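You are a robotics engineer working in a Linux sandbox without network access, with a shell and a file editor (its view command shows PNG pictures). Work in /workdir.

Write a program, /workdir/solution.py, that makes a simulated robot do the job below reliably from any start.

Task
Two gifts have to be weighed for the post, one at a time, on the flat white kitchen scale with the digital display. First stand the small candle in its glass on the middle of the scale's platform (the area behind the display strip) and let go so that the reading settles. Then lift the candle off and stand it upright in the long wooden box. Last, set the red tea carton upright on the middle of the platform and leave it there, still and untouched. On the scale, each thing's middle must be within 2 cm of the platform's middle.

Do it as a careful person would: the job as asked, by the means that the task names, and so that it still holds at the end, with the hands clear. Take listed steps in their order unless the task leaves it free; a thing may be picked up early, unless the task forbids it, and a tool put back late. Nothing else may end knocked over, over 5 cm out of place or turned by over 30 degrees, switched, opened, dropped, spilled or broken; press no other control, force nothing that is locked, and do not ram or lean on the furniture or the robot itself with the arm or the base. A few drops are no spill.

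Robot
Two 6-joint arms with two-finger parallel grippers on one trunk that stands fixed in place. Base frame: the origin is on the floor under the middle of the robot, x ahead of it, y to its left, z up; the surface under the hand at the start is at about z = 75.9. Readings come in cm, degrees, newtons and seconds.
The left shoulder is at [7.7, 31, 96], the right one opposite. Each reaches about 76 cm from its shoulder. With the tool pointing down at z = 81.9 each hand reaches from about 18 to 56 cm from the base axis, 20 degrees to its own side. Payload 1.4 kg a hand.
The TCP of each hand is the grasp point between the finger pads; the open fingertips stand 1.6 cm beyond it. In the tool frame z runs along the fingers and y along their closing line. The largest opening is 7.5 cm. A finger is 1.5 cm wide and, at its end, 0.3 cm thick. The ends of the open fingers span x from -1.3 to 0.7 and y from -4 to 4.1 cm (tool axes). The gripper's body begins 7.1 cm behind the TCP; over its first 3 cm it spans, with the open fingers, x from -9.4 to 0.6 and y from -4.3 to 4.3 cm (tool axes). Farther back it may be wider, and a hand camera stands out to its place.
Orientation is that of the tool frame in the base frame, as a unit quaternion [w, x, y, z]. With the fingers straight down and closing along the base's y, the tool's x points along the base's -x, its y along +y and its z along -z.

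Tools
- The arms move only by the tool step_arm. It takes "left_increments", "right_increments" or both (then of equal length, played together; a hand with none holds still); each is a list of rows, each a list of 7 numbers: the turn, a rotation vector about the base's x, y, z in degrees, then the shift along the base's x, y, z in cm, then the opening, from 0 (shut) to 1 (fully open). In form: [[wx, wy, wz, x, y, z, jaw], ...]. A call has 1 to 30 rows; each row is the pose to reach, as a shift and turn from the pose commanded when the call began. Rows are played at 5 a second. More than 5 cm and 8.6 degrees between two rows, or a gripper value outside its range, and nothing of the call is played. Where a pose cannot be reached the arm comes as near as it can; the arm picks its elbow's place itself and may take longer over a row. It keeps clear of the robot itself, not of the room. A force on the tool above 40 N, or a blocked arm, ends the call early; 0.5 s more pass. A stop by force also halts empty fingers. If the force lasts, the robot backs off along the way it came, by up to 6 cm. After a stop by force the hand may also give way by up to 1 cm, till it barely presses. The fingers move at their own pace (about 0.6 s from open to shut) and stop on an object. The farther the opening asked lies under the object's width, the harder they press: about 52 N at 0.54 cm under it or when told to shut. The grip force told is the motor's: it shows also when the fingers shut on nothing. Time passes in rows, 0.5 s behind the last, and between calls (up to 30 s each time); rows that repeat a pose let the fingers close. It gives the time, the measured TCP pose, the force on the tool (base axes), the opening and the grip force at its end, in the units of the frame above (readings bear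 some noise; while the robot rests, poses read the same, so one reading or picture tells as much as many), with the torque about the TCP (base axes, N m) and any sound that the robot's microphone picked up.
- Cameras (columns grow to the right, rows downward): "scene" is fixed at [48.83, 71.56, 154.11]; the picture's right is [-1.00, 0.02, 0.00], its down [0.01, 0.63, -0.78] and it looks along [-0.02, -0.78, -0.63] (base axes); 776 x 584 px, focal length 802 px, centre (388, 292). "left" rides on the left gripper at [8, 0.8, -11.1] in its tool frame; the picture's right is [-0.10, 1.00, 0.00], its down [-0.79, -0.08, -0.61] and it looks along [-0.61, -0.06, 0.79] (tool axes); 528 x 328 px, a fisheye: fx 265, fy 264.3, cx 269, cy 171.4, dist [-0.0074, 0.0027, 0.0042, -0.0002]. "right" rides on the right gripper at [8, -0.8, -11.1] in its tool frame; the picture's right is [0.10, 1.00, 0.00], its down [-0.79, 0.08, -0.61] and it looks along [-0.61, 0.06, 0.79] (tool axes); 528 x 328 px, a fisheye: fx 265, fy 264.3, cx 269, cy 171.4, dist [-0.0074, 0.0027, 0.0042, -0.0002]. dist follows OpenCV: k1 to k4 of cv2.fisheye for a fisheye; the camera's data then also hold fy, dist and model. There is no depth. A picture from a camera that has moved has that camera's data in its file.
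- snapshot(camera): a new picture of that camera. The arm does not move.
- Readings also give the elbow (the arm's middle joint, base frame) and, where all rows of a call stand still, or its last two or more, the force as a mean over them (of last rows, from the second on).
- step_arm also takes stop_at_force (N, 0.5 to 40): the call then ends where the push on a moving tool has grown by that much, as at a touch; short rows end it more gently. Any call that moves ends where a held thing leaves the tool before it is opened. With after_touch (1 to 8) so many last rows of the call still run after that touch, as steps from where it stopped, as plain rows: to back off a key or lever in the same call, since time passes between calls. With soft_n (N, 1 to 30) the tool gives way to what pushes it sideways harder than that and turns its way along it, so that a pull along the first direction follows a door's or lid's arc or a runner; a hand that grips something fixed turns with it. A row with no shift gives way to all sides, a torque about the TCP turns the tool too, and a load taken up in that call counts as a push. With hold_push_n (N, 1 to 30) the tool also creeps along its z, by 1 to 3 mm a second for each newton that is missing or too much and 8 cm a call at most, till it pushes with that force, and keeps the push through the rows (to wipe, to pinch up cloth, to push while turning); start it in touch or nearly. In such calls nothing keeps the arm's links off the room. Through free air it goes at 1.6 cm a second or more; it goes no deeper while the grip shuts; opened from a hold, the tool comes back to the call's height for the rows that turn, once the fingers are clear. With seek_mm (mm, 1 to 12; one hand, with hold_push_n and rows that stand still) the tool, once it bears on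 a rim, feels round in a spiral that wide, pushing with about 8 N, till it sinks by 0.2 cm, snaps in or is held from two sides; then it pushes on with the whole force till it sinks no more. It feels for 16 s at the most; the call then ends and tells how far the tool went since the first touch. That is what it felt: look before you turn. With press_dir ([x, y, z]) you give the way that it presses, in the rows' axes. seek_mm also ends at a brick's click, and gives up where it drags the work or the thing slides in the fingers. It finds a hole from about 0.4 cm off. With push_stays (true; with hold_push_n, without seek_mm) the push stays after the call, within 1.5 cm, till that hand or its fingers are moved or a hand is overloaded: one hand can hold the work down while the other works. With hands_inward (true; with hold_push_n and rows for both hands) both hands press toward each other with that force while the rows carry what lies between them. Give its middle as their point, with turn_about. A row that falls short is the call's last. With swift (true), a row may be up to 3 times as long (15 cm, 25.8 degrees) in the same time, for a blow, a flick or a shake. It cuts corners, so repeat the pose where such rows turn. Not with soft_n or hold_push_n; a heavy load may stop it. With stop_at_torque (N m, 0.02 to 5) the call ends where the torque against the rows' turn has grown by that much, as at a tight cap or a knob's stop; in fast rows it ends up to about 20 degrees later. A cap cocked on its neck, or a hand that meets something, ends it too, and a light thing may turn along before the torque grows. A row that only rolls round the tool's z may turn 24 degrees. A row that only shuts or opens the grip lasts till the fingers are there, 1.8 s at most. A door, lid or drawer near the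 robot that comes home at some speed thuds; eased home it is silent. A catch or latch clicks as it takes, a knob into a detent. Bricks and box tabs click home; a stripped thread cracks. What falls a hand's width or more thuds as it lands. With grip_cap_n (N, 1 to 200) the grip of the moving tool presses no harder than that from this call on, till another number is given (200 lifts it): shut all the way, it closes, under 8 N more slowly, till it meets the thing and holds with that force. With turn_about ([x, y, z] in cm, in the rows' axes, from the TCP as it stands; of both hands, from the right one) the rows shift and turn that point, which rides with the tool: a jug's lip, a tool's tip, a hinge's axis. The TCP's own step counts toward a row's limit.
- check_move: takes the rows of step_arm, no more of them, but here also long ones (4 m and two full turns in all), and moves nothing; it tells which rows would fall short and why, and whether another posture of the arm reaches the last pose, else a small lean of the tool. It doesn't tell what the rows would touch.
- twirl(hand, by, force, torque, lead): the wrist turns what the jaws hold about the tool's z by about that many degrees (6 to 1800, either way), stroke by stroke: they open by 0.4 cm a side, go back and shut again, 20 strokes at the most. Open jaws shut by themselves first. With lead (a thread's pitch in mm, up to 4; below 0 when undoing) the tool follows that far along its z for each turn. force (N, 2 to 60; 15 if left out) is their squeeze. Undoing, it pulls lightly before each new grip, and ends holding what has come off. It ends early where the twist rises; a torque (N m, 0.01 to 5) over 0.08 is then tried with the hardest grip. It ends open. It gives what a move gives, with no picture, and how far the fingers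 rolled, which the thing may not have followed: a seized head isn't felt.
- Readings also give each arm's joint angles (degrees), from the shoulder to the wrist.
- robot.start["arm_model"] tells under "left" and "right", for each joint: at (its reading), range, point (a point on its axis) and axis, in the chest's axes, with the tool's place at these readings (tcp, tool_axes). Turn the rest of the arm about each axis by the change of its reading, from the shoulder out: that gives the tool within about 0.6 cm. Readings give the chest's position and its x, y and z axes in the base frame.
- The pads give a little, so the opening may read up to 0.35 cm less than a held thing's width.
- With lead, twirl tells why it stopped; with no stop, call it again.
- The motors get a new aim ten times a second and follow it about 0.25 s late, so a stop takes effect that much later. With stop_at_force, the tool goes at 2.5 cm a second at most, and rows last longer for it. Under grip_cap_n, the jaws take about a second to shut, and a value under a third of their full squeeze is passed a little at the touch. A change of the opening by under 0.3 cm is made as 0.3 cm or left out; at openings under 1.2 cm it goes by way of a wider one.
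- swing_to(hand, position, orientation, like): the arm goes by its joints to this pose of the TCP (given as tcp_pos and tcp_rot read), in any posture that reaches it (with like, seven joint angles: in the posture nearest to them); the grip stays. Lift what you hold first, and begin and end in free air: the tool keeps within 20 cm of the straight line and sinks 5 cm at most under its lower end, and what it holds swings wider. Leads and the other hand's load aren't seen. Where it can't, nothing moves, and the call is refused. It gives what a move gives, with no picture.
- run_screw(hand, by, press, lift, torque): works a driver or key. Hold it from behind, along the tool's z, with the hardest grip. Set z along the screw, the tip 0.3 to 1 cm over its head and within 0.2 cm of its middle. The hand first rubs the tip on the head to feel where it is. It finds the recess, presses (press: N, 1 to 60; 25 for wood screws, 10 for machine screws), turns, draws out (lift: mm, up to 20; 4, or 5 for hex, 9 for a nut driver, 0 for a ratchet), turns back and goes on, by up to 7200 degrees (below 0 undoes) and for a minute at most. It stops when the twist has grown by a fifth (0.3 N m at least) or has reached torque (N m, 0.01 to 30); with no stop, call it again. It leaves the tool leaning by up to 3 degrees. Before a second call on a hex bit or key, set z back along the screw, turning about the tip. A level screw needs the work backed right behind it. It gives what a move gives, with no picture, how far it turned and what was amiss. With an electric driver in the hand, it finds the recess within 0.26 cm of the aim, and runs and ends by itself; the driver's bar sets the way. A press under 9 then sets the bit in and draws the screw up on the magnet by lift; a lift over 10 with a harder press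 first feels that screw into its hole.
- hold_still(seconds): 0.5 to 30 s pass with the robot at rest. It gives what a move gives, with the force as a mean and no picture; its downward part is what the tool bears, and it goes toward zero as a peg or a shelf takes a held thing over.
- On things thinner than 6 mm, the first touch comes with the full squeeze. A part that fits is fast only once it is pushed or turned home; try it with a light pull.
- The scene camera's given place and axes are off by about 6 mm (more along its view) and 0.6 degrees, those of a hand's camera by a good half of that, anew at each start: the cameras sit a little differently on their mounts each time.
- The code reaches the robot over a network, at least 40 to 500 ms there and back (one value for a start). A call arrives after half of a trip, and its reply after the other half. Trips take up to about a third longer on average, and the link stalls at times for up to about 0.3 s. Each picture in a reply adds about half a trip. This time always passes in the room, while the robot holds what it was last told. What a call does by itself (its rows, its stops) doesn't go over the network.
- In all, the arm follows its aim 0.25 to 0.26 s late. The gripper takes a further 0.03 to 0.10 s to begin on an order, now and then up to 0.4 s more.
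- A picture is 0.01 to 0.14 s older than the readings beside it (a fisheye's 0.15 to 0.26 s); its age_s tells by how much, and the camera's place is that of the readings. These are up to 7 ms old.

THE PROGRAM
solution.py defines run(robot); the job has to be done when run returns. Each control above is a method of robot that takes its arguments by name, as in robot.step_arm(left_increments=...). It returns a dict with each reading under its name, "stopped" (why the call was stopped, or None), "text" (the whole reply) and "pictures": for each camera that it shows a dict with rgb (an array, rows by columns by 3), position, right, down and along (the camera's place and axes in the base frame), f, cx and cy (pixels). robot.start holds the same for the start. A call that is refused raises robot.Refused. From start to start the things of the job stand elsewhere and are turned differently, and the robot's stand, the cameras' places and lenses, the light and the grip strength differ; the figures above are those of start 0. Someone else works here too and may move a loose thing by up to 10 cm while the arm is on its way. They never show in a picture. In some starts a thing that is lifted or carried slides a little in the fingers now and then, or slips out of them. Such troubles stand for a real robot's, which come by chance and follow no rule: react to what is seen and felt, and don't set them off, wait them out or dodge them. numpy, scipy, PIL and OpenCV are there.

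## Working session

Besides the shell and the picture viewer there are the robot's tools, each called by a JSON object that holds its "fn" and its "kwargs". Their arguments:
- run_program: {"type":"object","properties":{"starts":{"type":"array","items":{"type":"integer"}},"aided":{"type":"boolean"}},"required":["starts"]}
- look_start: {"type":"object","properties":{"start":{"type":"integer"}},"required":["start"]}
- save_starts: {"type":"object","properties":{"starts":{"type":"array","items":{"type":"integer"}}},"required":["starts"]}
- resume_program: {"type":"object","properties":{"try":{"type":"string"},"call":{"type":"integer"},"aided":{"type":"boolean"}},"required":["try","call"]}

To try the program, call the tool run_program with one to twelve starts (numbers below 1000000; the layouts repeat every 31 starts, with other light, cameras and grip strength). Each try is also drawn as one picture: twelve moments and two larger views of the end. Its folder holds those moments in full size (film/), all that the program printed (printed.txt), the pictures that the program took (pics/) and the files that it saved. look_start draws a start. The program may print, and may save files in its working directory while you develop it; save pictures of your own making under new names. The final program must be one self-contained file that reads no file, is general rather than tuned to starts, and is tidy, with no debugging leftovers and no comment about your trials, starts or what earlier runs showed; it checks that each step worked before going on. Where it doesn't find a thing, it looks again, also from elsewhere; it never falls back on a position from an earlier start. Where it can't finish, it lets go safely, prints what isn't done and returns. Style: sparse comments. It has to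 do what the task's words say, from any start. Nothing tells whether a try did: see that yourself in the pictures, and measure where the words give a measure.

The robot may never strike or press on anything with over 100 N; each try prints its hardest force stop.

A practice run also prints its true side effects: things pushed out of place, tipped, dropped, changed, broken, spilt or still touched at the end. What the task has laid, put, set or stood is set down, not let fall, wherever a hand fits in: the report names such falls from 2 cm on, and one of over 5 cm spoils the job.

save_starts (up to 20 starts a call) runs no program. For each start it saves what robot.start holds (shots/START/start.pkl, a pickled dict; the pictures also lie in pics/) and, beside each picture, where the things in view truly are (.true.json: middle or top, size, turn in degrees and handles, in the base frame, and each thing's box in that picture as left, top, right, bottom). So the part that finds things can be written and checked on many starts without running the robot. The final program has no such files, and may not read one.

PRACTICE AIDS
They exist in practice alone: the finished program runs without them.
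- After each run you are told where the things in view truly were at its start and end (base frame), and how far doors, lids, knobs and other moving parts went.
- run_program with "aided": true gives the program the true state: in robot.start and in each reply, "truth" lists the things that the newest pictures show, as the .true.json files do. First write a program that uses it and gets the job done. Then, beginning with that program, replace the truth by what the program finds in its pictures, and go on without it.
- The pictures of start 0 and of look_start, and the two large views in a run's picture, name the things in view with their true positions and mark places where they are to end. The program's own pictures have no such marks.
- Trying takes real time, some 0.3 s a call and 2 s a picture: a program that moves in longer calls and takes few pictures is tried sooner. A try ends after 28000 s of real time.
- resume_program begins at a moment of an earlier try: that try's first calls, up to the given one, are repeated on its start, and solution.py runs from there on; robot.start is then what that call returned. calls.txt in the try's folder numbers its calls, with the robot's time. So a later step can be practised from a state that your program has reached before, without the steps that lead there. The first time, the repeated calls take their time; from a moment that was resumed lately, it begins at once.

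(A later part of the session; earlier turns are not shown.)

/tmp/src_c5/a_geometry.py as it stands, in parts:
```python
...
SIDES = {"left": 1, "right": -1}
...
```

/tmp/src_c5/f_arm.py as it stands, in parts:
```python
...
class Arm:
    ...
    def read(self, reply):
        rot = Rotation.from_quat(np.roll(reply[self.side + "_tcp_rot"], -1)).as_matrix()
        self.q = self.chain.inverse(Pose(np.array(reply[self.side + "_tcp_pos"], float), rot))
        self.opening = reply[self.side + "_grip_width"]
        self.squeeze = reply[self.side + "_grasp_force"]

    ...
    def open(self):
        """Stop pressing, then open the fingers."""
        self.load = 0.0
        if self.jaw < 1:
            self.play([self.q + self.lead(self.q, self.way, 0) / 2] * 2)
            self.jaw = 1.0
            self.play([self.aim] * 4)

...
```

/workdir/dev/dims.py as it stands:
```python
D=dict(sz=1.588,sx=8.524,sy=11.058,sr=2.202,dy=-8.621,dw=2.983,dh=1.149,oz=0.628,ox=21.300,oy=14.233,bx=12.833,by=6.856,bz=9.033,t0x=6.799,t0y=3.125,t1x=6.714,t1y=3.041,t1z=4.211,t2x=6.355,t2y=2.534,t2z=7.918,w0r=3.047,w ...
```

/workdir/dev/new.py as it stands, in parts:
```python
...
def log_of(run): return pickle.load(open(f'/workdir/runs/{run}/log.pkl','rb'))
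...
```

{"fn": "run_program", "kwargs": {"starts": [101,105,112,113,114,115,116,117,118,119,120,121], "aided": true}}

```text
start 101: the program ran to its end; ended at 244 s after 95 calls; force stops 0; side effects: none; picture: runs/018_start101/film.png
truly, at the start (base frame, cm): jar candle middle [76.9, 11.1, 80.1], turned -135.0 degrees; kitchen scale pan top [57.8, -3.0, 77.8], turned -45.0 degrees; peg box top [29.8, 12.4, 76.7], turned 112.0 degrees; tea box middle [70.0, -19.1, 79.9], turned -135.0 degrees; peg box middle [29.8, 12.4, 80.5], turned 112.0 degrees; kitchen scale tare button middle [54.4, -14.2, 77.9], slid to -0.0 (shut 0.0, open 0.2); kitchen scale middle [56.6, -4.2, 76.9], turned -45.0 degrees
truly, at the end (base frame, cm): jar candle middle [30.9, 8.9, 80.0], turned -159.0 degrees; kitchen scale pan top [57.8, -3.0, 77.8], turned -45.0 degrees; peg box top [29.8, 12.4, 76.7], turned 111.0 degrees; tea box middle [58.0, -2.8, 81.7], turned -152.0 degrees
truly, parts that move: kitchen scale tare button slides from 0 (shut) to 2 (open) mm: -0 at the start, -0 to -0 on the way, -0 at the end; table lamp switch turns from 0 (shut) to 50 (open) degrees: 50 at the start, 50 to 50 on the way, 50 at the end
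calls 96 cpu 96

start 105: the program ran to its end; ended at 557 s after 222 calls; force stops 0; side effects: none; picture: runs/018_start105/film.png
truly, at the start (base frame, cm): jar candle middle [71.2, -16.8, 80.1], turned 135.0 degrees; kitchen scale pan top [57.1, 2.3, 77.8], turned -135.0 degrees; tea box middle [41.0, -9.9, 79.9], turned 135.0 degrees; kitchen scale tare button middle [45.9, 5.7, 77.9], slid to -0.0 (shut 0.0, open 0.2); kitchen scale middle [55.9, 3.5, 76.9], turned -135.0 degrees; table pepper shaker middle [60.0, -21.8, 81.0], turned 135.0 degrees; table salt shaker middle [63.3, -26.5, 81.0], turned 135.0 degrees
truly, at the end (base frame, cm): jar candle middle [70.6, 28.4, 80.0], turned 170.0 degrees; tea box middle [57.9, 3.1, 81.7], turned 152.0 degrees
truly, parts that move: kitchen scale tare button slides from 0 (shut) to 2 (open) mm: -0 at the start, -0 to -0 on the way, -0 at the end; table lamp switch turns from 0 (shut) to 50 (open) degrees: 50 at the start, 50 to 50 on the way, 50 at the end
Setback: there is no room to set the candle down
Setback: stopped in row 7 (left hand): the held thing left the tool; the commanded pose is now the measured one
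Setback: something has been moved
Setback: stopped in row 12 (left hand): the held thing left the tool; the commanded pose is now the measured one
Setback: the carton is not where it was
calls 223 cpu 253

start 112: the program ran to its end; ended at 221 s after 97 calls; force stops 0; side effects: none; picture: runs/018_start112/film.png
truly, at the start (base frame, cm): jar candle middle [73.3, 7.6, 80.1], turned -135.0 degrees; kitchen scale pan top [54.3, -6.5, 77.8], turned -45.0 degrees; peg box top [29.8, 1.9, 76.7], turned -128.0 degrees; tea box middle [66.5, -22.6, 79.9], turned -135.0 degrees; kitchen scale tare button middle [50.8, -17.7, 77.9], slid to -0.0 (shut 0.0, open 0.2); peg box middle [29.8, 1.9, 80.5], turned -128.0 degrees; kitchen scale middle [53.0, -7.8, 76.9], turned -45.0 degrees
truly, at the end (base frame, cm): jar candle middle [31.8, 3.9, 80.0], turned 146.0 degrees; tea box middle [54.7, -6.4, 81.7], turned -154.0 degrees
truly, parts that move: kitchen scale tare button slides from 0 (shut) to 2 (open) mm: -0 at the start, -0 to -0 on the way, -0 at the end; table lamp switch turns from 0 (shut) to 50 (open) degrees: 50 at the start, 50 to 50 on the way, 50 at the end
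calls 98 cpu 85

start 113: the program ran to its end; ended at 222 s after 95 calls; force stops 0; side effects: none; picture: runs/018_start113/film.png
truly, at the start (base frame, cm): jar candle middle [73.3, 7.6, 80.1], turned -135.0 degrees; kitchen scale pan top [54.3, -6.5, 77.8], turned -45.0 degrees; peg box top [30.0, 10.8, 76.7], turned 127.0 degrees; tea box middle [66.5, -22.6, 79.9], turned -135.0 degrees; kitchen scale tare button middle [50.8, -17.7, 77.9], slid to -0.0 (shut 0.0, open 0.2); kitchen scale middle [53.0, -7.8, 76.9], turned -45.0 degrees; peg box middle [30.0, 10.8, 80.5], turned 127.0 degrees
truly, at the end (base frame, cm): jar candle middle [29.8, 10.7, 80.0], turned 171.0 degrees; kitchen scale pan top [54.3, -6.5, 77.8], turned -45.0 degrees; tea box middle [54.5, -6.5, 81.7], turned -155.0 degrees
truly, parts that move: kitchen scale tare button slides from 0 (shut) to 2 (open) mm: -0 at the start, -0 to -0 on the way, -0 at the end; table lamp switch turns from 0 (shut) to 50 (open) degrees: 50 at the start, 50 to 50 on the way, 50 at the end
calls 96 cpu 80

start 114: the program ran to its end; ended at 261 s after 112 calls; force stops 0; side effects: none; picture: runs/018_start114/film.png
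truly, at the start (base frame, cm): jar candle middle [71.2, -16.8, 80.1], turned 135.0 degrees; kitchen scale pan top [57.1, 2.3, 77.8], turned -135.0 degrees; peg box top [66.5, 31.6, 76.7], turned 45.0 degrees; tea box middle [41.0, -9.9, 79.9], turned 135.0 degrees; kitchen scale tare button middle [45.9, 5.7, 77.9], slid to -0.0 (shut 0.0, open 0.2); kitchen scale middle [55.9, 3.5, 76.9], turned -135.0 degrees; peg box middle [66.5, 31.6, 80.5], turned 45.0 degrees; table salt shaker middle [63.3, -26.5, 81.0], turned 135.0 degrees; table pepper shaker middle [60.0, -21.8, 81.0], turned 135.0 degrees; battery table lamp middle [72.8, -29.7, 89.8], turned 135.0 degrees
truly, at the end (base frame, cm): jar candle middle [64.6, 29.7, 80.0], turned 123.0 degrees; tea box middle [57.3, 2.4, 81.7], turned 153.0 degrees
truly, parts that move: kitchen scale tare button slides from 0 (shut) to 2 (open) mm: -0 at the start, -0 to -0 on the way, -0 at the end; table lamp switch turns from 0 (shut) to 50 (open) degrees: 50 at the start, 50 to 50 on the way, 50 at the end
Setback: stopped in row 8 (left hand): the held thing left the tool; the commanded pose is now the measured one
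calls 113 cpu 93

start 115: the program ran to its end; ended at 252 s after 109 calls; force stops 0; side effects: none; picture: runs/018_start115/film.png
truly, at the start (base frame, cm): jar candle middle [73.3, 7.6, 80.1], turned -135.0 degrees; kitchen scale pan top [54.4, -6.6, 77.8], turned -45.0 degrees; peg box top [32.0, 3.2, 76.7], turned 124.0 degrees; tea box middle [66.5, -22.6, 79.9], turned -135.0 degrees; peg box middle [32.0, 3.2, 80.5], turned 124.0 degrees; kitchen scale middle [53.2, -7.8, 76.9], turned -45.0 degrees; kitchen scale tare button middle [51.0, -17.8, 77.9], slid to -0.0 (shut 0.0, open 0.2); wad of napkins middle [72.7, 19.2, 83.6], turned -95.0 degrees; wad of napkins middle [74.3, 18.6, 84.0], turned -95.0 degrees; napkin holder middle [73.5, 19.1, 81.8], turned -95.0 degrees
truly, at the end (base frame, cm): jar candle middle [32.1, 2.6, 80.0], turned 177.0 degrees; kitchen scale pan top [54.4, -6.6, 77.8], turned -45.0 degrees; peg box top [32.0, 3.2, 76.7], turned 124.0 degrees; tea box middle [54.8, -6.5, 81.7], turned -153.0 degrees
truly, parts that move: kitchen scale tare button slides from 0 (shut) to 2 (open) mm: -0 at the start, -0 to -0 on the way, -0 at the end; table lamp switch turns from 0 (shut) to 50 (open) degrees: 50 at the start, 50 to 50 on the way, 50 at the end
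Setback: the place is out of reach
calls 110 cpu 90

start 116: the program ran to its end; ended at 223 s after 98 calls; force stops 0; side effects: none; picture: runs/018_start116/film.png
truly, at the start (base frame, cm): jar candle middle [73.3, 7.6, 80.1], turned -135.0 degrees; kitchen scale pan top [54.3, -6.5, 77.8], turned -45.0 degrees; peg box top [27.5, 8.0, 76.7], turned -72.0 degrees; tea box middle [66.5, -22.6, 79.9], turned -135.0 degrees; peg box middle [27.5, 8.0, 80.5], turned -72.0 degrees; kitchen scale tare button middle [50.8, -17.7, 77.9], slid to -0.0 (shut 0.0, open 0.2); kitchen scale middle [53.0, -7.8, 76.9], turned -45.0 degrees
truly, at the end (base frame, cm): jar candle middle [27.4, 8.0, 80.0], turned 177.0 degrees; kitchen scale pan top [54.3, -6.5, 77.8], turned -45.0 degrees; peg box top [27.5, 8.0, 76.7], turned -72.0 degrees; tea box middle [54.4, -6.4, 81.7], turned -154.0 degrees
truly, parts that move: kitchen scale tare button slides from 0 (shut) to 2 (open) mm: -0 at the start, -0 to -0 on the way, -0 at the end; table lamp switch turns from 0 (shut) to 50 (open) degrees: 50 at the start, 50 to 50 on the way, 50 at the end
calls 99 cpu 95

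start 117: the program ran to its end; ended at 237 s after 92 calls; force stops 0; side effects: none; picture: runs/018_start117/film.png
truly, at the start (base frame, cm): jar candle middle [71.2, -16.8, 80.1], turned 135.0 degrees; kitchen scale pan top [57.1, 2.3, 77.8], turned -135.0 degrees; peg box top [67.6, 32.4, 76.7], turned 57.0 degrees; tea box middle [41.0, -9.9, 79.9], turned 135.0 degrees; kitchen scale tare button middle [45.9, 5.7, 77.9], slid to -0.0 (shut 0.0, open 0.2); kitchen scale middle [55.9, 3.5, 76.9], turned -135.0 degrees; table salt shaker middle [63.3, -26.5, 81.0], turned 135.0 degrees; table pepper shaker middle [60.0, -21.8, 81.0], turned 135.0 degrees; battery table lamp middle [72.8, -29.7, 89.8], turned 135.0 degrees
truly, at the end (base frame, cm): jar candle middle [66.0, 30.0, 80.0], turned 141.0 degrees; kitchen scale pan top [57.1, 2.3, 77.8], turned -135.0 degrees; peg box top [67.6, 32.4, 76.7], turned 57.0 degrees; tea box middle [57.3, 2.2, 81.7], turned 152.0 degrees
truly, parts that move: kitchen scale tare button slides from 0 (shut) to 2 (open) mm: -0 at the start, -0 to -0 on the way, -0 at the end; table lamp switch turns from 0 (shut) to 50 (open) degrees: 50 at the start, 50 to 50 on the way, 50 at the end
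calls 93 cpu 88

start 118: the program ran to its end; ended at 211 s after 91 calls; force stops 0; side effects: none; picture: runs/018_start118/film.png
truly, at the start (base frame, cm): jar candle middle [71.2, -16.8, 80.1], turned 135.0 degrees; kitchen scale pan top [57.1, 2.3, 77.8], turned -135.0 degrees; peg box top [70.5, 31.2, 76.7], turned -127.0 degrees; tea box middle [41.0, -9.9, 79.9], turned 135.0 degrees; kitchen scale tare button middle [45.9, 5.7, 77.9], slid to -0.0 (shut 0.0, open 0.2); kitchen scale middle [55.9, 3.5, 76.9], turned -135.0 degrees; table salt shaker middle [63.3, -26.5, 81.0], turned 135.0 degrees; table pepper shaker middle [60.0, -21.8, 81.0], turned 135.0 degrees
truly, at the end (base frame, cm): jar candle middle [69.1, 28.7, 80.0], turned 143.0 degrees; kitchen scale pan top [57.1, 2.3, 77.8], turned -135.0 degrees; tea box middle [57.3, 2.1, 81.7], turned 151.0 degrees
truly, parts that move: kitchen scale tare button slides from 0 (shut) to 2 (open) mm: -0 at the start, -0 to -0 on the way, -0 at the end; table lamp switch turns from 0 (shut) to 50 (open) degrees: 50 at the start, 50 to 50 on the way, 50 at the end
calls 92 cpu 96

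start 119: the program ran to its end; ended at 221 s after 96 calls; force stops 0; side effects: none; picture: runs/018_start119/film.png
truly, at the start (base frame, cm): jar candle middle [73.3, 14.6, 80.1], turned -135.0 degrees; kitchen scale pan top [54.3, 0.6, 77.8], turned -45.0 degrees; peg box top [29.8, 12.5, 76.7], turned -127.0 degrees; tea box middle [66.5, -15.6, 79.9], turned -135.0 degrees; peg box middle [29.8, 12.5, 80.5], turned -127.0 degrees; kitchen scale tare button middle [50.8, -10.7, 77.9], slid to -0.0 (shut 0.0, open 0.2); kitchen scale middle [53.0, -0.7, 76.9], turned -45.0 degrees
truly, at the end (base frame, cm): jar candle middle [31.5, 14.9, 80.0], turned -168.0 degrees; kitchen scale pan top [54.3, 0.6, 77.8], turned -45.0 degrees; tea box middle [54.3, 0.6, 81.7], turned -148.0 degrees
truly, parts that move: kitchen scale tare button slides from 0 (shut) to 2 (open) mm: -0 at the start, -0 to -0 on the way, -0 at the end; table lamp switch turns from 0 (shut) to 50 (open) degrees: 50 at the start, 50 to 50 on the way, 50 at the end
calls 97 cpu 90

start 120: the program ran to its end; ended at 226 s after 96 calls; force stops 0; side effects: none; picture: runs/018_start120/film.png
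truly, at the start (base frame, cm): jar candle middle [71.2, -16.8, 80.1], turned 135.0 degrees; kitchen scale pan top [57.1, 2.3, 77.8], turned -135.0 degrees; peg box top [70.8, 29.2, 76.7], turned -162.0 degrees; tea box middle [41.0, -9.9, 79.9], turned 135.0 degrees; table pepper shaker middle [60.0, -21.8, 81.0], turned 135.0 degrees; kitchen scale tare button middle [45.9, 5.7, 77.9], slid to -0.0 (shut 0.0, open 0.2); table salt shaker middle [63.3, -26.5, 81.0], turned 135.0 degrees; kitchen scale middle [55.9, 3.5, 76.9], turned -135.0 degrees; battery table lamp middle [72.8, -29.7, 89.8], turned 135.0 degrees; oval tray middle [74.2, -22.6, 76.4], turned -175.0 degrees; table lamp switch middle [74.7, -27.8, 79.3], turned to 50.0 degrees (shut 0.0, open 50.0)
truly, at the end (base frame, cm): jar candle middle [67.8, 28.3, 80.0], turned -177.0 degrees; peg box top [70.8, 29.2, 76.7], turned -162.0 degrees; tea box middle [57.2, 2.3, 81.7], turned 151.0 degrees
truly, parts that move: kitchen scale tare button slides from 0 (shut) to 2 (open) mm: -0 at the start, -0 to -0 on the way, -0 at the end; table lamp switch turns from 0 (shut) to 50 (open) degrees: 50 at the start, 50 to 50 on the way, 50 at the end
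calls 97 cpu 89

start 121: the program ran to its end; ended at 437 s after 152 calls; force stops 0; side effects: none; picture: runs/018_start121/film.png
truly, at the start (base frame, cm): jar candle middle [69.7, 11.0, 80.1], turned -135.0 degrees; kitchen scale pan top [50.7, -3.1, 77.8], turned -45.0 degrees; tea box middle [62.8, -19.2, 79.9], turned -135.0 degrees; peg box middle [20.4, 10.4, 80.5], turned 156.0 degrees; kitchen scale tare button middle [47.2, -14.3, 77.9], slid to -0.0 (shut 0.0, open 0.2); kitchen scale middle [49.4, -4.4, 76.9], turned -45.0 degrees
truly, at the end (base frame, cm): jar candle middle [22.8, 7.6, 80.0], turned -150.0 degrees; kitchen scale pan top [50.7, -3.1, 77.8], turned -45.0 degrees; tea box middle [51.0, -2.7, 81.7], turned -149.0 degrees
truly, parts that move: kitchen scale tare button slides from 0 (shut) to 2 (open) mm: -0 at the start, -0 to -0 on the way, -0 at the end; table lamp switch turns from 0 (shut) to 50 (open) degrees: 50 at the start, 50 to 50 on the way, 50 at the end
Setback: the candle does not stand where it should
calls 153 cpu 301
```

```bash
cd /workdir; python dev/ev.py runs/018_* 2>&1 | cut -c1-200
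```

```text
== 018_start101
   13 find scale in ['scene'] [  0.54  56.73  -3.9  314.2 ] [  0.34  56.73  -3.9  134.2 ] [  0.2   59.12  -1.73 134.
   34 candle on scale, off by 0.1
   88 carton on scale, off by 0.3
== 018_start105
   13 find scale in ['scene'] [  0.17  58.45   4.65 224.23] [ 0.12 58.    5.32 44.22] [  0.1   57.62   1.05 315.8 ]
   36 candle on scale, off by 0.4
   56 AGAIN there is no room to set the candle down
   61 candle on scale, off by 0.1
   74 find scale in ['scene'] [  0.43  55.6    3.83 225.77] [ 0.27 55.6   3.83 45.78] [ 0.15 58.    1.5  45.78]
   88 step_arm candle [56.1, 2.7, 82.8] -> [58.0, 6.1, 81.1] dyaw 12.0 tilt 0 
   88 candle on scale, off by 3.9
   88 AGAIN stopped in row 7 (left hand): the held thing left the tool; the commanded pose is now the measured one
   92 MOVED candle [-0.27 60.91 10.59  0.  ] [ 0.56 57.76  6.29  0.  ]
   121 step_arm carton [41.0, -9.9, 79.9] -> [33.7, -8.9, 79.9] dyaw -1.0 tilt 0 
   122 MOVED carton [ -0.09  40.7   -9.28 133.79] [  0.34  33.27  -8.68 134.2 ]
   122 AGAIN something has been moved
   141 step_arm carton [33.2, -8.4, 81.7] -> [46.8, -1.0, 81.0] dyaw 3.0 tilt 50 
   141 AGAIN stopped in row 12 (left hand): the held thing left the tool; the commanded pose is now the measured one
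   142 step_arm carton [46.8, -1.0, 81.0] -> [46.6, -1.3, 80.7] dyaw 0.0 tilt 64 
   164 find scale in ['scene'] [  0.4   55.38   3.9  225.8 ] [ 0.26 55.38  3.9  45.8 ] [ 0.14 58.    1.43 47.35]
   186 step_arm carton [46.8, -1.5, 80.7] -> [47.9, -2.6, 80.9] dyaw -1.0 tilt 23 
   186 step_arm scale [56.0, 3.6, 76.9] -> [56.5, 4.1, 76.9] dyaw -1.0 tilt 0 
   189 AGAIN the carton is not where it was
   190 step_arm carton [47.9, -2.6, 80.9] -> [46.4, -2.7, 79.9] dyaw -2.0 tilt 0 
   192 MOVED carton [ -0.29  47.23   0.68 138.05] [  0.64  45.73  -2.77 131.57]
   211 step_arm carton [57.6, 3.2, 81.7] -> [59.3, 2.3, 84.3] dyaw 1.0 tilt 5 held
== 018_start112
   13 find scale in ['scene'] [  0.56  52.6   -7.88 315.8 ] [  0.35  52.75  -8.03 134.2 ] [  0.35  52.6   -8.18 134.
   36 candle on scale, off by 0.1
   90 carton on scale, off by 0.4
== 018_start113
   13 find scale in ['scene'] [  0.48  51.62  -6.   314.2 ] [  0.32  51.62  -6.22 134.2 ] [  0.17  54.02  -3.9  135.
   36 candle on scale, off by 0.4
   88 carton on scale, off by 0.2
== 018_start114
   13 find scale in ['scene'] [  0.55  56.12   3.9  225.8 ] [ 0.35 56.12  3.9  44.22] [ 0.35 56.2   3.98 44.2 ]
   33 candle on scale, off by 0.5
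   77 step_arm carton [40.3, -9.0, 81.2] -> [48.3, -3.4, 81.1] dyaw 2.0 tilt 36 held
   77 AGAIN stopped in row 8 (left hand): the held thing left the tool; the commanded pose is now the measured one
   78 step_arm carton [48.3, -3.4, 81.1] -> [48.8, -3.0, 81.0] dyaw -1.0 tilt 51 
   79 step_arm carton [48.8, -3.0, 81.0] -> [45.6, -6.3, 79.9] dyaw 0.0 tilt 0 
   82 MOVED carton [ -0.28  50.28  -3.76 139.84] [  0.71  45.85  -6.76 134.23]
== 018_start115
   13 find scale in ['scene'] [  0.42  52.6   -7.72 315.77] [  0.24  52.6   -7.95 135.77] [  0.18  55.23  -5.4  135.
   24 AGAIN the place is out of reach
   49 candle on scale, off by 0.2
   82 MOVED box [  0.51  32.63   2.97 122.57] [  0.63  32.48   2.82 122.62]
   102 carton on scale, off by 0.4
== 018_start116
   13 find scale in ['scene'] [  0.48  52.    -8.18 314.2 ] [  0.31  52.    -8.18 134.23] [  0.17  54.4   -5.62 135.
   35 candle on scale, off by 0.3
   70 MOVED box [  0.41  26.8    8.01 108.1 ] [  0.49  26.8    8.16 108.42]
   91 carton on scale, off by 0.1
== 018_start117
   13 find scale in ['scene'] [  0.33  57.02   5.02 225.25] [  0.32  57.1    4.88 224.2 ] [ 0.19 56.73  4.72 45.8 ]
   35 candle on scale, off by 0.6
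   85 carton on scale, off by 0.2
== 018_start118
   13 find scale in ['scene'] [  0.51  57.1    3.23 224.2 ] [ 0.31 57.03  3.3  44.2 ] [ 0.31 57.1   3.38 44.2 ]
   33 candle on scale, off by 0.1
== 018_start119
   13 find scale in ['scene'] [  0.54  52.    -0.67 315.77] [  0.34  52.    -0.9  135.8 ] [  0.19  54.4    1.73 135.
   34 candle on scale, off by 0.4
   89 carton on scale, off by 0.0
== 018_start120
   13 find scale in ['scene'] [  0.54  53.73   4.12 224.23] [ 0.35 53.73  4.12 44.2 ] [ 0.18 56.12  1.73 44.22]
   35 candle on scale, off by 0.3
== 018_start121
   13 find scale in ['scene'] [  0.54  50.5   -3.9  315.77] [  0.34  50.5   -3.9  134.2 ] [  0.18  53.12  -1.5  134.
   23 find scale in ['scene'] [  0.55  49.9   -3.38 315.77] [  0.35  49.98  -3.53 134.2 ] [  0.35  49.9   -3.52 134.
   33 find scale in ['scene'] [  0.55  49.9   -3.52 315.77] [  0.35  49.98  -3.75 135.8 ] [  0.35  49.9   -3.67 135.
   38 MOVED candle [ 0.02 71.21 12.36  0.  ] [ 0.37 71.8  12.91  0.  ]
   44 step_arm candle [69.7, 11.0, 80.1] -> [69.6, 10.6, 80.1] dyaw 1.0 tilt 0 held
   56 candle on scale, off by 1.5
   59 MOVED candle [ 0.11 51.3  -2.52  0.  ] [ 0.37 50.83 -3.19  0.  ]
   65 AGAIN the candle does not stand where it should
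   88 candle on scale, off by 0.4
   145 carton on scale, off by 0.5
```

```bash
cd /workdir; cat dev/new.py | head -40; ls runs/018_start114 runs/018_start114/film | head -80; sed -n '/^\[7[0-9] /p;/^\[8[0-3] /p' runs/018_start114/dev.txt | cut -c1-260
```

```text
import os; os.environ["OMP_NUM_THREADS"]=os.environ["OPENBLAS_NUM_THREADS"]="1"
import sys,pickle,json,glob,os,time; sys.path.insert(0,'/workdir')
from mont import mont
exec(open('/workdir/dev/dims.py').read())
for _f in sorted(glob.glob('/workdir/src/*.py')): exec(compile(open(_f).read(),_f,'exec'))
np.set_printoptions(precision=2,suppress=True,linewidth=170)
def start_of(s): return pickle.load(open(f'/workdir/shots/{s}/start.pkl','rb'))
def log_of(run): return pickle.load(open(f'/workdir/runs/{run}/log.pkl','rb'))
NAMES={'jar candle':'candle','tea box':'carton','peg box':'box','kitchen scale':'scale','oval tray':'tray','table pepper shaker':'shaker','table salt shaker':'second shaker','battery table lamp':'lamp','napkin holder':'napkins'}
def true_things(truth,complete=True):
    W={}
    for t in truth:
        if t['name'] in NAMES and 'centre' in t: W[NAMES[t['name']]]=np.array([*t['centre'][:2],t['yaw']])
    for t in truth:
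        if t['name']=='peg box' and 'top' in t: W.setdefault('box',np.array([*t['top'][:2],t['yaw']]))
        if t['name']=='kitchen scale pan': W.setdefault('scale',np.array([*(np.array(t['top'])-about_z(t['yaw'])@[0,1.8,0])[:2],t['yaw']]))
    if complete:
        c=W['candle']; R=about_z(c[2]+135)[:2,:2]
        for n,p in {'tray':(79.2,10.6,-85),'shaker':(78.3,-3.7,-135),'second shaker':(83.1,-.3,-135),'lamp':(86.3,9.2,-135),'napkins':(73.5,19.1,-95)}.items():
            W.setdefault(n,np.r_[c[:2]+R@(np.array(p[:2])-[73.3,7.6]),p[2]+c[2]+135])
    return W
def shot_truth(s): return true_things([t for c in ('scene','left','right') for t in json.load(open(f'/workdir/shots/{s}/pics/000_{c}.true.json'))['things']])
class FakeArm:
    def __init__(s,start,side): s.side=side; s.chain=Chain(start,side); s.update(start)
    def update(s,r):
        k=s.side
        if k+'_tcp_pos' in r:
            s.q=s.chain.inverse(Pose(np.array(r[k+'_tcp_pos']),Rotation.from_quat(np.roll(r[k+'_tcp_rot'],-1)).as_matrix())); s.opening=r[k+'_grip_width']
def fake_world(start): return World({k:FakeArm(start,k) for k in SIDES})
def put_truth(w,T,spread=None):
    for n in KINDS:
        if n in T: w.stand(n,upright(T[n][0],T[n][1],0,T[n][2]),STANDING_SPREAD if spread is None else spread)
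def draw(w,view,names=None,S=1.5,x=None,mask=True):
    x=w.belief.mean if x is None else x
    im=view.rgb[...,::-1].copy()
    if mask:
        c,_=cv2.findContours(view.free,cv2.RETR_LIST,cv2.CHAIN_APPROX_NONE); cv2.drawContours(im,c,-1,(255,0,255),1)
    im=cv2.resize(im,None,fx=S,fy=S,interpolation=cv2.INTER_CUBIC)
    for t in w.traces(view,names or list(w.things),x):
        for u in (w.projected(view,t,x)[0]+.5)*S-.5: cv2.circle(im,tuple(np.clip(np.round(u*8),-999,99999).astype(int).tolist()),10,(255,0,0),-1,cv2.LINE_AA,3)
runs/018_start114:
calls.txt
dev.txt
film
film.png
log.pkl
pics
printed.txt
solution.py
v00.jpg
v01.jpg
v02.jpg
v03.jpg
v04.jpg
v05.jpg
v06.jpg
v07.jpg
v08.jpg
v09.jpg
v10.jpg
v11.jpg
v12.jpg
v13.jpg
v14.jpg
v15.jpg
v16.jpg
v17.jpg
v18.jpg
v19.jpg
v20.jpg
v21.jpg
v22.jpg
v23.jpg
v24.jpg
v25.jpg
v26.jpg
v27.jpg
v28.jpg
v29.jpg
v30.jpg
v31.jpg
v32.jpg
v33.jpg
v34.jpg
v35.jpg
v36.jpg
v37.jpg
v38.jpg
v39.jpg
v40.jpg
v41.jpg
v42.jpg
v43.jpg
v44.jpg
v45.jpg
v46.jpg
v47.jpg
v48.jpg
v49.jpg
v50.jpg

runs/018_start114/film:
00_0s.png
01_23s.png
02_66s.png
03_88s.png
04_100s.png
05_128s.png
06_143s.png
07_166s.png
08_190s.png
09_221s.png
10_245s.png
11_261s.png
[70 t180]  view 32 left scale:0.80/0.4 carton:0.83/0.8 tray:0.68/0.3 shaker:0.59/1.0 second:0.82/0.6 napkin:0.55/0.3
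[70 t180]     scale true [55.83  3.57 76.9 ] tilt 0 err [ 0.4  -0.84  0.03] yaw -1.2 
[70 t180]     carton true [41.  -9.9 79.9] tilt 0 err [ 0.27 -0.41  0.06] yaw -1.5 
[70 t180]     candle true [64.6 29.7 80. ] tilt 0 err [ 1.14 -0.83  0.01] yaw 0.0 
[70 t180] off [-0.   -0.01  3.18]
[71 t184]   follow left n=7 miss [-0.09  0.01  0.  ] [-1.  1. -1. -1.  1.  1.] [-0.12  0.39 -0.85  0.83 -0.18 -0.09] 7.51
[72 t184]  view 33 left scale:0.76/0.4 carton:0.80/0.7 tray:0.60/0.3 shaker:0.69/0.4 napkin:0.51/0.2
[72 t184]     scale true [55.83  3.57 76.9 ] tilt 0 err [ 0.37 -0.89  0.03] yaw -1.3 
[72 t184]     carton true [41.  -9.9 79.9] tilt 0 err [ 0.25 -0.36  0.06] yaw -2.2 
[72 t184]     candle true [64.6 29.7 80. ] tilt 0 err [ 1.14 -0.83  0.01] yaw 0.0 
[72 t184] off [-0.1   0.05 -0.03]
[74 t189]   follow left n=5 miss [-0.31  0.39 -0.94] [-0. -1.  1.  1.  0.  0.] [-0.   -0.79 -0.38 -0.26 -0.24 -0.12] 6.5
[76 t189]  view 34 left scale:0.80/0.4 carton:0.76/0.6 tray:0.66/0.3 shaker:0.49/0.3 napkin:0.58/0.4
[76 t189]  view 35 scene scale:0.87/0.4 box:0.74/1.0 carton:0.75/0.6 tray:0.77/0.5 lamp:0.45/0.8 shaker:0.88/1.0 second:0.90/1.0 napkin:0.51/0.5 candle:0.77/0.9
[76 t189]     scale true [55.83  3.57 76.9 ] tilt 0 err [ 0.37 -0.85  0.03] yaw -1.5 
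[76 t189]     carton true [40.3 -9.  81.2] tilt 1 err [ 0.23 -0.44  0.13] yaw -2.1 [-0.19 -0.05  0.28 -0.07 -0.04  0.01]
[76 t189]     candle true [64.6 29.7 80. ] tilt 0 err [ 1.1  -0.79  0.01] yaw 0.0 
[76 t189]   routes [25.23   inf 29.99 30.87 34.96 35.72 36.31 37.87 38.99]
[77 t195] STOPPED time_s: 194.9
[77 t195] AGAIN stopped in row 8 (left hand): the held thing left the tool; the commanded pose is now the measured one
[79 t199]   routes [ 0.36  5.18  5.54 45.13  5.36  5.18  5.36  5.18]
[80 t202]   follow left n=12 miss [ 0.3  -0.09  0.27] [-1. -1.  1.  1.  0.  0.] [ 0.11 -0.13  0.55  0.17 -0.64  0.28] 7.49
[82 t202] MOVED carton [ -0.28  50.28  -3.76 139.84] [  0.71  45.85  -6.76 134.23]
[82 t202]  view 36 left scale:0.80/0.3 carton:0.77/0.6 tray:0.45/0.6 lamp:0.80/0.8 shaker:0.59/1.0 second:0.55/0.3 napkin:0.58/0.6
[82 t202]  view 37 scene scale:0.83/0.6 box:0.77/0.6 carton:0.76/1.0 tray:0.78/0.5 lamp:0.46/0.8 shaker:0.88/1.0 second:0.90/1.0 napkin:0.55/0.5 candle:0.72/0.3
[82 t202]     scale true [55.91  3.55 76.9 ] tilt 0 err [ 0.37 -0.73  0.03] yaw -1.9 
[82 t202]     box true [66.5 31.6 80.5] tilt 0 err [ 1.17 -0.74 -0.03] yaw -1.9 
[82 t202]     carton true [45.6 -6.3 79.9] tilt 0 err [ 0.25 -0.56  0.01] yaw -1.6 
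[82 t202]     candle true [64.6 29.7 80. ] tilt 0 err [ 1.08 -0.78  0.01] yaw 0.0 
[82 t202] plan carton (np.float64(0.3918350344308793), Grasp(side='left', yaw=np.float64(314.3601246572821), pitch=35, hold=(4.8, 0), slope=55))
[82 t202]   routes [0.27 1.53 1.53 1.65 0.75 1.77 1.77 1.89 1.77 2.76 2.76 2.88  inf  inf  inf  inf]
[83 t209]   follow left n=5 miss [-0.27  0.15 -0.29] [ 1.  1.  1. -1. -1. -1.] [-0.23 -0.06 -0.33 -0.3  -0.48 -0.14] 7.49
```

```bash
cd /workdir; cat src/b_shapes.py
```

```text
# ---------------------------------------------------------------- what the things look like
# An outline has one row per edge point: place, direction, a point on its inner side, and the
# Lab colour direction in which the inner side differs from the outer (zeros: any).

ANY = (0, 0, 0)
WHITER = (1.0, 0, -0.7)
DARKER = (-1.0, 0, 0)
LIGHTER = (1.0, 0, 0)
GREENER = (-0.5, -1.0, 0.7)
REDDER = (0, 1.0, 0)
YELLOWER = (0, 0.2, 1.0)
WAXIER = (0, 0.8, 1.5)
BLUER = (0.2, -0.8, -1.2)


def edge_rows(points, directions, inside, tint):
    rows = np.empty((len(points), 12))
    rows[:, :3], rows[:, 3:6], rows[:, 6:9], rows[:, 9:] = points, unit(directions), inside, tint
    return rows


def placed_rows(pose, rows):
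    return np.c_[pose.place(rows[:, :3]), rows[:, 3:6] @ pose.rot.T, pose.place(rows[:, 6:9]), rows[:, 9:]]


def line(a, b, inside, tint, step=0.8):
    a, b = np.array(a, float), np.array(b, float)
    count = max(2, round(length(b - a) / step))
    return edge_rows(a + np.outer((np.arange(count) + 0.5) / count, b - a), b - a, inside, tint)


def arc(centre, rx, ry, start, end, count, inside, tint):
    a = np.radians(start + (end - start) * (np.arange(count) + 0.5) / count)
    return edge_rows(np.c_[rx * np.cos(a), ry * np.sin(a), 0 * a] + centre,
                     np.c_[-rx * np.sin(a), ry * np.cos(a), 0 * a], inside, tint)


def panel(centre, half_x, half_y, corner, tint, step=0.8):
    parts = []
    for k in range(4):
        rot = about_z(90 * k)
        out, wide = (half_x, half_y) if k % 2 == 0 else (half_y, half_x)
        parts.append(line(centre + rot @ [out, corner - wide, 0], centre + rot @ [out, wide - corner, 0],
                          centre, tint, step))
        if corner:
            parts.append(arc(centre + rot @ [out - corner, wide - corner, 0], corner, corner,
                             90 * k, 90 * k + 90, 4, centre, tint))
    return np.vstack(parts)


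def prism(eye, rings, tint, near_top=ANY, far_top=ANY, foot=(None, None), step=0.8):
    """Edges in view of a stack of rectangles, each (half length, half width, height)."""
    v = np.array([[[x, y, z], [-x, y, z], [-x, -y, z], [x, -y, z]] for x, y, z in rings])
    normals = np.cross(np.roll(v, -1, 1)[:-1] - v[:-1], v[1:] - v[:-1])
    facing = np.sum(normals * (eye - v[:-1]), -1) > 0
    middle = v.mean((0, 1))
    parts = []
    for i in range(4):
        j = (i + 1) % 4
        if facing[0, i]:
            parts.append(line(v[0, i], v[0, j], v[1].mean(0), foot[i % 2] or tint, step))
        if facing[-1, i]:
            parts.append(line(v[-1, i], v[-1, j], (v[-2, i] + v[-2, j]) / 2, near_top, step))
        elif eye[2] > v[-1, 0, 2]:
            parts.append(line(v[-1, i], v[-1, j], middle, far_top, step))
        for k in range(len(v) - 1):
            if facing[k, i] != facing[k, i - 1]:
                parts.append(line(v[k, i], v[k + 1, i], middle, tint, step))
            if k and facing[k, i] != facing[k - 1, i]:
                parts.append(line(v[k, i], v[k, j], middle, tint, step))
    return np.vstack(parts) if parts else np.empty((0, 12))


def cone(eye, low, high, tint, crease=None, count=10):
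    """Silhouette of a round solid between two rings, each (radius, height)."""
    (r0, z0), (r1, z1) = low, high
    radius_at_eye = r0 + (r1 - r0) * (eye[2] - z0) / (z1 - z0)
    half = np.degrees(np.arccos(np.clip(radius_at_eye / (length(eye[:2]) + 1e-6), -0.97, 0.97)))
    near = bearing(eye)
    middle = UP * (z0 + z1) / 2
    parts = [arc(UP * z0, r0, r0, near - half, near + half, count, middle, tint)]
    if eye[2] > z1:
        parts.append(arc(UP * z1, r1, r1, near + half, near + 360 - half, count, middle, tint))
    if eye[2] <= z1 or crease:
        inside, side_tint = (middle, tint) if eye[2] <= z1 else (UP * z1, crease)
        parts.append(arc(UP * z1, r1, r1, near - half, near + half, count, inside, side_tint))
    for angle in (near - half, near + half):
        out = about_z(angle)[:, 0]
        parts.append(line(out * r0 + UP * z0, out * r1 + UP * z1, middle, tint, 5 / count))
    return np.vstack(parts)


SCALE_HEIGHT = 1.8
PLATFORM_MIDDLE = (0, 1.8, SCALE_HEIGHT)
BOX_FLOOR, BOX_HEIGHT, BOX_INSIDE = 0.7, 9.0, (12.3, 6.3)
TRAY_HEIGHT, TRAY_AXES = 0.8, (21.3, 14.2)
CANDLE_RADIUS, CANDLE_HEIGHT = 3.5, 6.6
CARTON_HEIGHT = 7.8
SCALE_RIM = panel(UP * 1.59, 8.52, 11.06, 2.2, WHITER)
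SCALE_DISPLAY = panel(np.array([0, -8.62, SCALE_HEIGHT]), 2.98, 1.15, 0, GREENER, 0.6)
SCALE_BUTTON = arc([5.5, -8.6, 2.0], 0.95, 0.95, 0, 360, 12, [5.5, -8.6, 2.0], DARKER)
SCALE_FACE = np.vstack([SCALE_RIM, SCALE_DISPLAY, SCALE_BUTTON])
TRAY_EDGE = arc(UP * 0.63, 21.3, 14.23, 0, 360, 64, UP * 0.7, BLUER)


def box_outline(eye):
    return prism(eye, [(12.83, 6.86, 0), (12.83, 6.86, 9.03)], YELLOWER, far_top=YELLOWER, step=1.0)


def carton_outline(eye):
    return prism(eye, [(6.8, 3.12, 0), (6.71, 3.04, 4.21), (6.36, 2.53, 7.92)], REDDER, near_top=REDDER,
                 foot=(REDDER, ANY), step=0.6)


def candle_outline(eye):
    """The wax alone, for the glass hardly shows."""
    return cone(eye, (3.05, 0.21), (3.16, 4.12), WAXIER, crease=LIGHTER, count=12)


def shaker_outline(eye):
    """The dark cap alone."""
    return cone(eye, (2, 6.73), (2, 8.32), DARKER, count=8)


def lamp_outline(eye):
    return np.vstack([cone(eye, (3.69, 0.1), (0.6, 3.03), WAXIER),
                      cone(eye, (6.18, 15.15), (4.38, 25.86), WHITER, count=6)])


def napkins_outline(eye):
    parts = [prism(eye, [(5.71, 1.5, 0.6), (5.71, 1.5, 13.52)], ANY)]
    if abs(eye[1]) > 4:
        y = np.sign(eye[1]) * 2.3
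        plate = [(-4.9, y, 0.2), (-3.4, y, 8.6), (-2, y, 10), (2, y, 10), (3.4, y, 8.6), (4.9, y, 0.2)]
        parts += [line(a, b, (0, y, 5), ANY) for a, b in zip(plate, plate[1:])]
    return np.vstack(parts)


def finger_outline(opening):
    """The fingers' silhouette in their own camera, from the pad's far edge over the tip to the back."""
    knots = np.array([(-2.8, -0.06, -1.9), (-0.75, -0.02, 1.2), (0.35, 0.05, 1.56), (0.35, 0.33, 1.56),
                      (0.65, 0.33, 0.1), (0.65, 0.66, -1.65), (0.65, 1.66, -4.0)]) + [0, opening / 2, 0]
    parts = []
    for points in (knots, knots * [1, -1, 1]):
        inside = points[3] - [0, 0, 2.5] + np.sign(points[3, 1]) * np.array([0, 0.1, 0])
        parts += [line(a, b, inside, DARKER, length(b - a) / 6) for a, b in zip(points, points[1:])]
    return np.vstack(parts)


@dataclass(frozen=True)
class Kind:
    outline: object
    blocks: tuple
    period: int = 0
    least_fit: float = 0.35
    least_evidence: float = 0.2
    misfit: float = 0.06
    colour: str = ""
    colour_at: tuple = (0, 0, 0)
    colour_spread: tuple = (1.5, 1.5, 1.5)


BOX_WALLS = tuple(Block(13, 0.35, 0, 0, BOX_HEIGHT, y=y) for y in (-6.65, 6.65)) + \
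    tuple(Block(0.35, 7, 0, 0, BOX_HEIGHT, x=x) for x in (-12.65, 12.65))
BOX_HULL = Block(13, 7, 0, 0, BOX_HEIGHT)
FINGERS = Kind(finger_outline, (), least_fit=0.6, misfit=0.02)
SHAKER = Kind(shaker_outline, (drum(2.4, 0, 8.5),), least_fit=0.4, least_evidence=0.3, misfit=0.15,
              colour="black", colour_at=(0, 0, 7.7), colour_spread=(1, 1, 0.3))
KINDS = {
    "scale": Kind(lambda eye: SCALE_FACE, (Block(8.5, 11, 2, 0, SCALE_HEIGHT),), 360,
                  colour="white", colour_at=(0, 0, SCALE_HEIGHT), colour_spread=(5, 5, 0)),
    "box": Kind(box_outline, BOX_WALLS + (Block(13, 7, 0, 0, BOX_FLOOR),), 180, least_fit=0.4, misfit=0.08,
                colour="wood", colour_at=(0, 0, 5), colour_spread=(4, 4, 3)),
    "carton": Kind(carton_outline, (Block(7, 3.3, 0, 0, CARTON_HEIGHT),), 180, least_fit=0.4, misfit=0.08,
                   colour="red", colour_at=(0, 0, 3), colour_spread=(3, 3, 2)),
    "tray": Kind(lambda eye: TRAY_EDGE, (Block(*TRAY_AXES, 14, 0, TRAY_HEIGHT),), 180, least_evidence=0.12, misfit=0.1),
    "lamp": Kind(lamp_outline, (drum(6, 15, 26), drum(0.6, 0, 16), drum(4, 0, 2.5)), least_fit=0.3, misfit=0.25,
                 colour="white", colour_at=(0, 0, 21), colour_spread=(3, 3, 3)),
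    "shaker": SHAKER,
    "second shaker": SHAKER,
    "napkins": Kind(napkins_outline, (Block(5.9, 1.7, 0.7, 0, 13.9), Block(5, 2.4, 0, 0, 10)), 180, misfit=0.25,
                    colour="white", colour_at=(0, 0, 8), colour_spread=(1, 1, 4)),
    "candle": Kind(candle_outline, (drum(CANDLE_RADIUS, 0, CANDLE_HEIGHT),), least_fit=0.3, least_evidence=0.25,
                   misfit=0.05, colour="wax", colour_at=(0, 0, 2.5)),
}
# What may be stood on: (name, half sizes, squareness of its edge, height).
SUPPORTS = (("tray", TRAY_AXES, 2, TRAY_HEIGHT), ("scale", (8.5, 11), 20, SCALE_HEIGHT),
            ("box", BOX_INSIDE, 20, BOX_FLOOR))


def may_overlap(one, other):
    """Whether one of two things may stand on the other."""
    flat = {one, other} & {"tray", "scale", "box"}
    gifts = {one, other} & {"candle", "carton"}
    return len(flat) == 1 and ("tray" in flat or bool(gifts))
```

```bash
cd /workdir; cat > /tmp/c.py <<'E'
exec(open('/workdir/dev/new.py').read())
def show(run,idx):
    L=log_of(run); print('==',run)
    for i in idx:
        k,r=L[i]
        kw=r.get('kw',{})
        for s in SIDES:
            if s+'_increments' in kw:
                rows=np.array(kw[s+'_increments']); 
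                print(i,k,s,'n',len(rows),'tcp',r[s+'_tcp_pos'],'w',r[s+'_grip_width'],'f',r[s+'_grasp_force'],r['stopped'],'t',r['time_s'])
                R=Rotation.from_quat(np.roll(r[s+'_tcp_rot'],-1)).as_matrix(); print('   z',R[:,2],'y',R[:,1])
                if r['stopped']: print(rows[:,:6].round(1))
        for t in r.get('truth',[]):
            if t['name']=='tea box': print('  ',i,t['centre'],t['yaw'],t['tilt'])
show('018_start114',range(73,81)); show('018_start105',range(137,146))
E
python /tmp/c.py
```

```text
== 018_start114
73 step_arm left n 4 tcp [41.66, -9.35, 80.69] w 6.5 f 10.4 None t 187.1
   z [ 0.39 -0.39 -0.84] y [0.72 0.69 0.02]
   73 [41.0, -9.9, 79.9] 135.0 0
74 step_arm left n 6 tcp [40.95, -8.53, 82.07] w 6.5 f 10.5 None t 189.0
   z [ 0.38 -0.37 -0.85] y [0.72 0.69 0.02]
   74 [40.3, -9.0, 81.2] 135.0 1
   75 [40.3, -9.0, 81.2] 135.0 1
   76 [40.3, -9.0, 81.2] 135.0 1
77 step_arm left n 14 tcp [50.86, -2.99, 86.31] w 4.1 f 0.6 stopped in row 8 (left hand): the held thing left the tool; the commanded pose is now the measured one t 194.9
   z [ 0.45 -0.35 -0.82] y [ 0.6   0.8  -0.01]
[[ 0.1  0.1  0.   0.1 -0.1  0.6]
 [-0.   0.1  0.5  0.9  0.5  0.9]
 [ 1.1  1.2  2.2  2.4  1.9 -0.7]
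 [ 1.   1.1  3.9  3.9  3.  -0.2]
 [-0.3 -0.2  5.3  5.6  3.7  2.6]
 [ 0.8  1.   7.   6.9  5.   1.3]
 [ 0.6  0.9  8.7  8.6  6.2  1.3]
 [ 0.5  0.8 10.5 10.3  7.3  1.2]
 [ 0.4  0.8 12.3 12.   8.5  1.2]
 [ 0.3  0.7 14.  13.7  9.6  1.2]
 [ 0.1  0.6 15.6 15.2 10.7  1.2]
 [ 0.1  0.6 16.6 16.2 11.3  1.2]
 [-1.1 -0.9 16.7 16.5 11.2  3.4]
 [-1.1 -0.9 16.7 16.5 11.2  3.4]]
   77 [48.3, -3.4, 81.1] 137.0 36
78 step_arm left n 2 tcp [51.13, -2.98, 86.54] w 0.63 f 24.3 None t 197.2
   z [ 0.47 -0.35 -0.81] y [0.6 0.8 0. ]
   78 [48.8, -3.0, 81.0] 136.0 51
79 step_arm left n 4 tcp [51.3, -3.03, 87.1] w 7.49 f 0.0 None t 199.1
   z [ 0.47 -0.35 -0.81] y [0.6 0.8 0. ]
   79 [45.6, -6.3, 79.9] 136.0 0
80 step_arm left n 13 tcp [46.12, 0.9, 96.07] w 7.49 f 0.1 None t 202.5
   z [ 0.48 -0.35 -0.8 ] y [0.6 0.8 0. ]
   80 [45.6, -6.3, 79.9] 136.0 0
== 018_start105
137 step_arm left n 4 tcp [33.67, -9.79, 81.34] w 6.51 f 10.7 None t 354.7
   z [ 0.36 -0.39 -0.85] y [ 0.73  0.69 -0.  ]
   137 [33.6, -9.0, 79.9] 133.0 0
138 step_arm left n 7 tcp [33.16, -9.29, 83.26] w 6.51 f 11.0 None t 356.9
   z [ 0.36 -0.38 -0.85] y [0.73 0.68 0.  ]
   138 [33.2, -8.4, 81.7] 133.0 0
   139 [33.2, -8.4, 81.7] 133.0 0
   140 [33.2, -8.4, 81.7] 133.0 0
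141 step_arm left n 18 tcp [50.3, -2.43, 87.13] w 3.36 f 0.3 stopped in row 12 (left hand): the held thing left the tool; the commanded pose is now the measured one t 364.4
   z [ 0.44 -0.32 -0.84] y [ 0.57  0.82 -0.01]
[[ 0.4  0.3  0.  -0.1  0.1  0.4]
 [ 0.5  0.3  0.2  0.9  0.6  0.7]
 [ 2.1  1.4  1.6  2.5  1.7 -0.8]
 [ 2.1  1.4  2.9  4.3  2.5 -0.9]
 [ 2.1  1.4  4.3  6.   3.3 -0.9]
 [ 2.1  1.4  5.6  7.8  4.1 -0.9]
 [ 2.   1.4  6.9  9.5  4.9 -0.7]
 [ 2.   1.4  8.1 11.1  5.6  0.1]
 [ 2.   1.4  9.4 12.7  6.3  0.7]
 [ 2.   1.4 10.6 14.4  7.1  1.1]
 [ 2.   1.4 12.  16.2  7.9  1.1]
 [ 2.   1.4 13.4 17.9  8.7  1. ]
 [ 2.   1.4 14.8 19.7  9.5  1. ]
 [ 1.9  1.5 16.1 21.5 10.4  1. ]
 [ 1.9  1.5 17.3 22.9 11.   1. ]
 [ 1.9  1.5 17.8 23.6 11.4  1. ]
 [ 1.9  1.5 18.  23.8 11.5  0.8]
 [ 1.9  1.5 18.  23.8 11.5  0.8]]
   141 [46.8, -1.0, 81.0] 136.0 50
142 step_arm left n 2 tcp [50.37, -2.69, 87.31] w 0.0 f 42.7 None t 366.3
   z [ 0.45 -0.32 -0.83] y [ 0.57  0.82 -0.01]
   142 [46.6, -1.3, 80.7] 136.0 64
143 step_arm left n 4 tcp [50.26, -2.37, 87.14] w 7.49 f 0.0 None t 368.3
   z [ 0.44 -0.32 -0.84] y [ 0.57  0.82 -0.01]
   143 [46.6, -1.3, 80.7] 136.0 64
144 step_arm left n 13 tcp [45.67, 0.85, 96.75] w 7.49 f 0.1 None t 372.0
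   z [ 0.45 -0.31 -0.83] y [ 0.56  0.83 -0.01]
   144 [46.6, -1.3, 80.7] 136.0 64
   145 [46.6, -1.3, 80.7] 136.0 64
```

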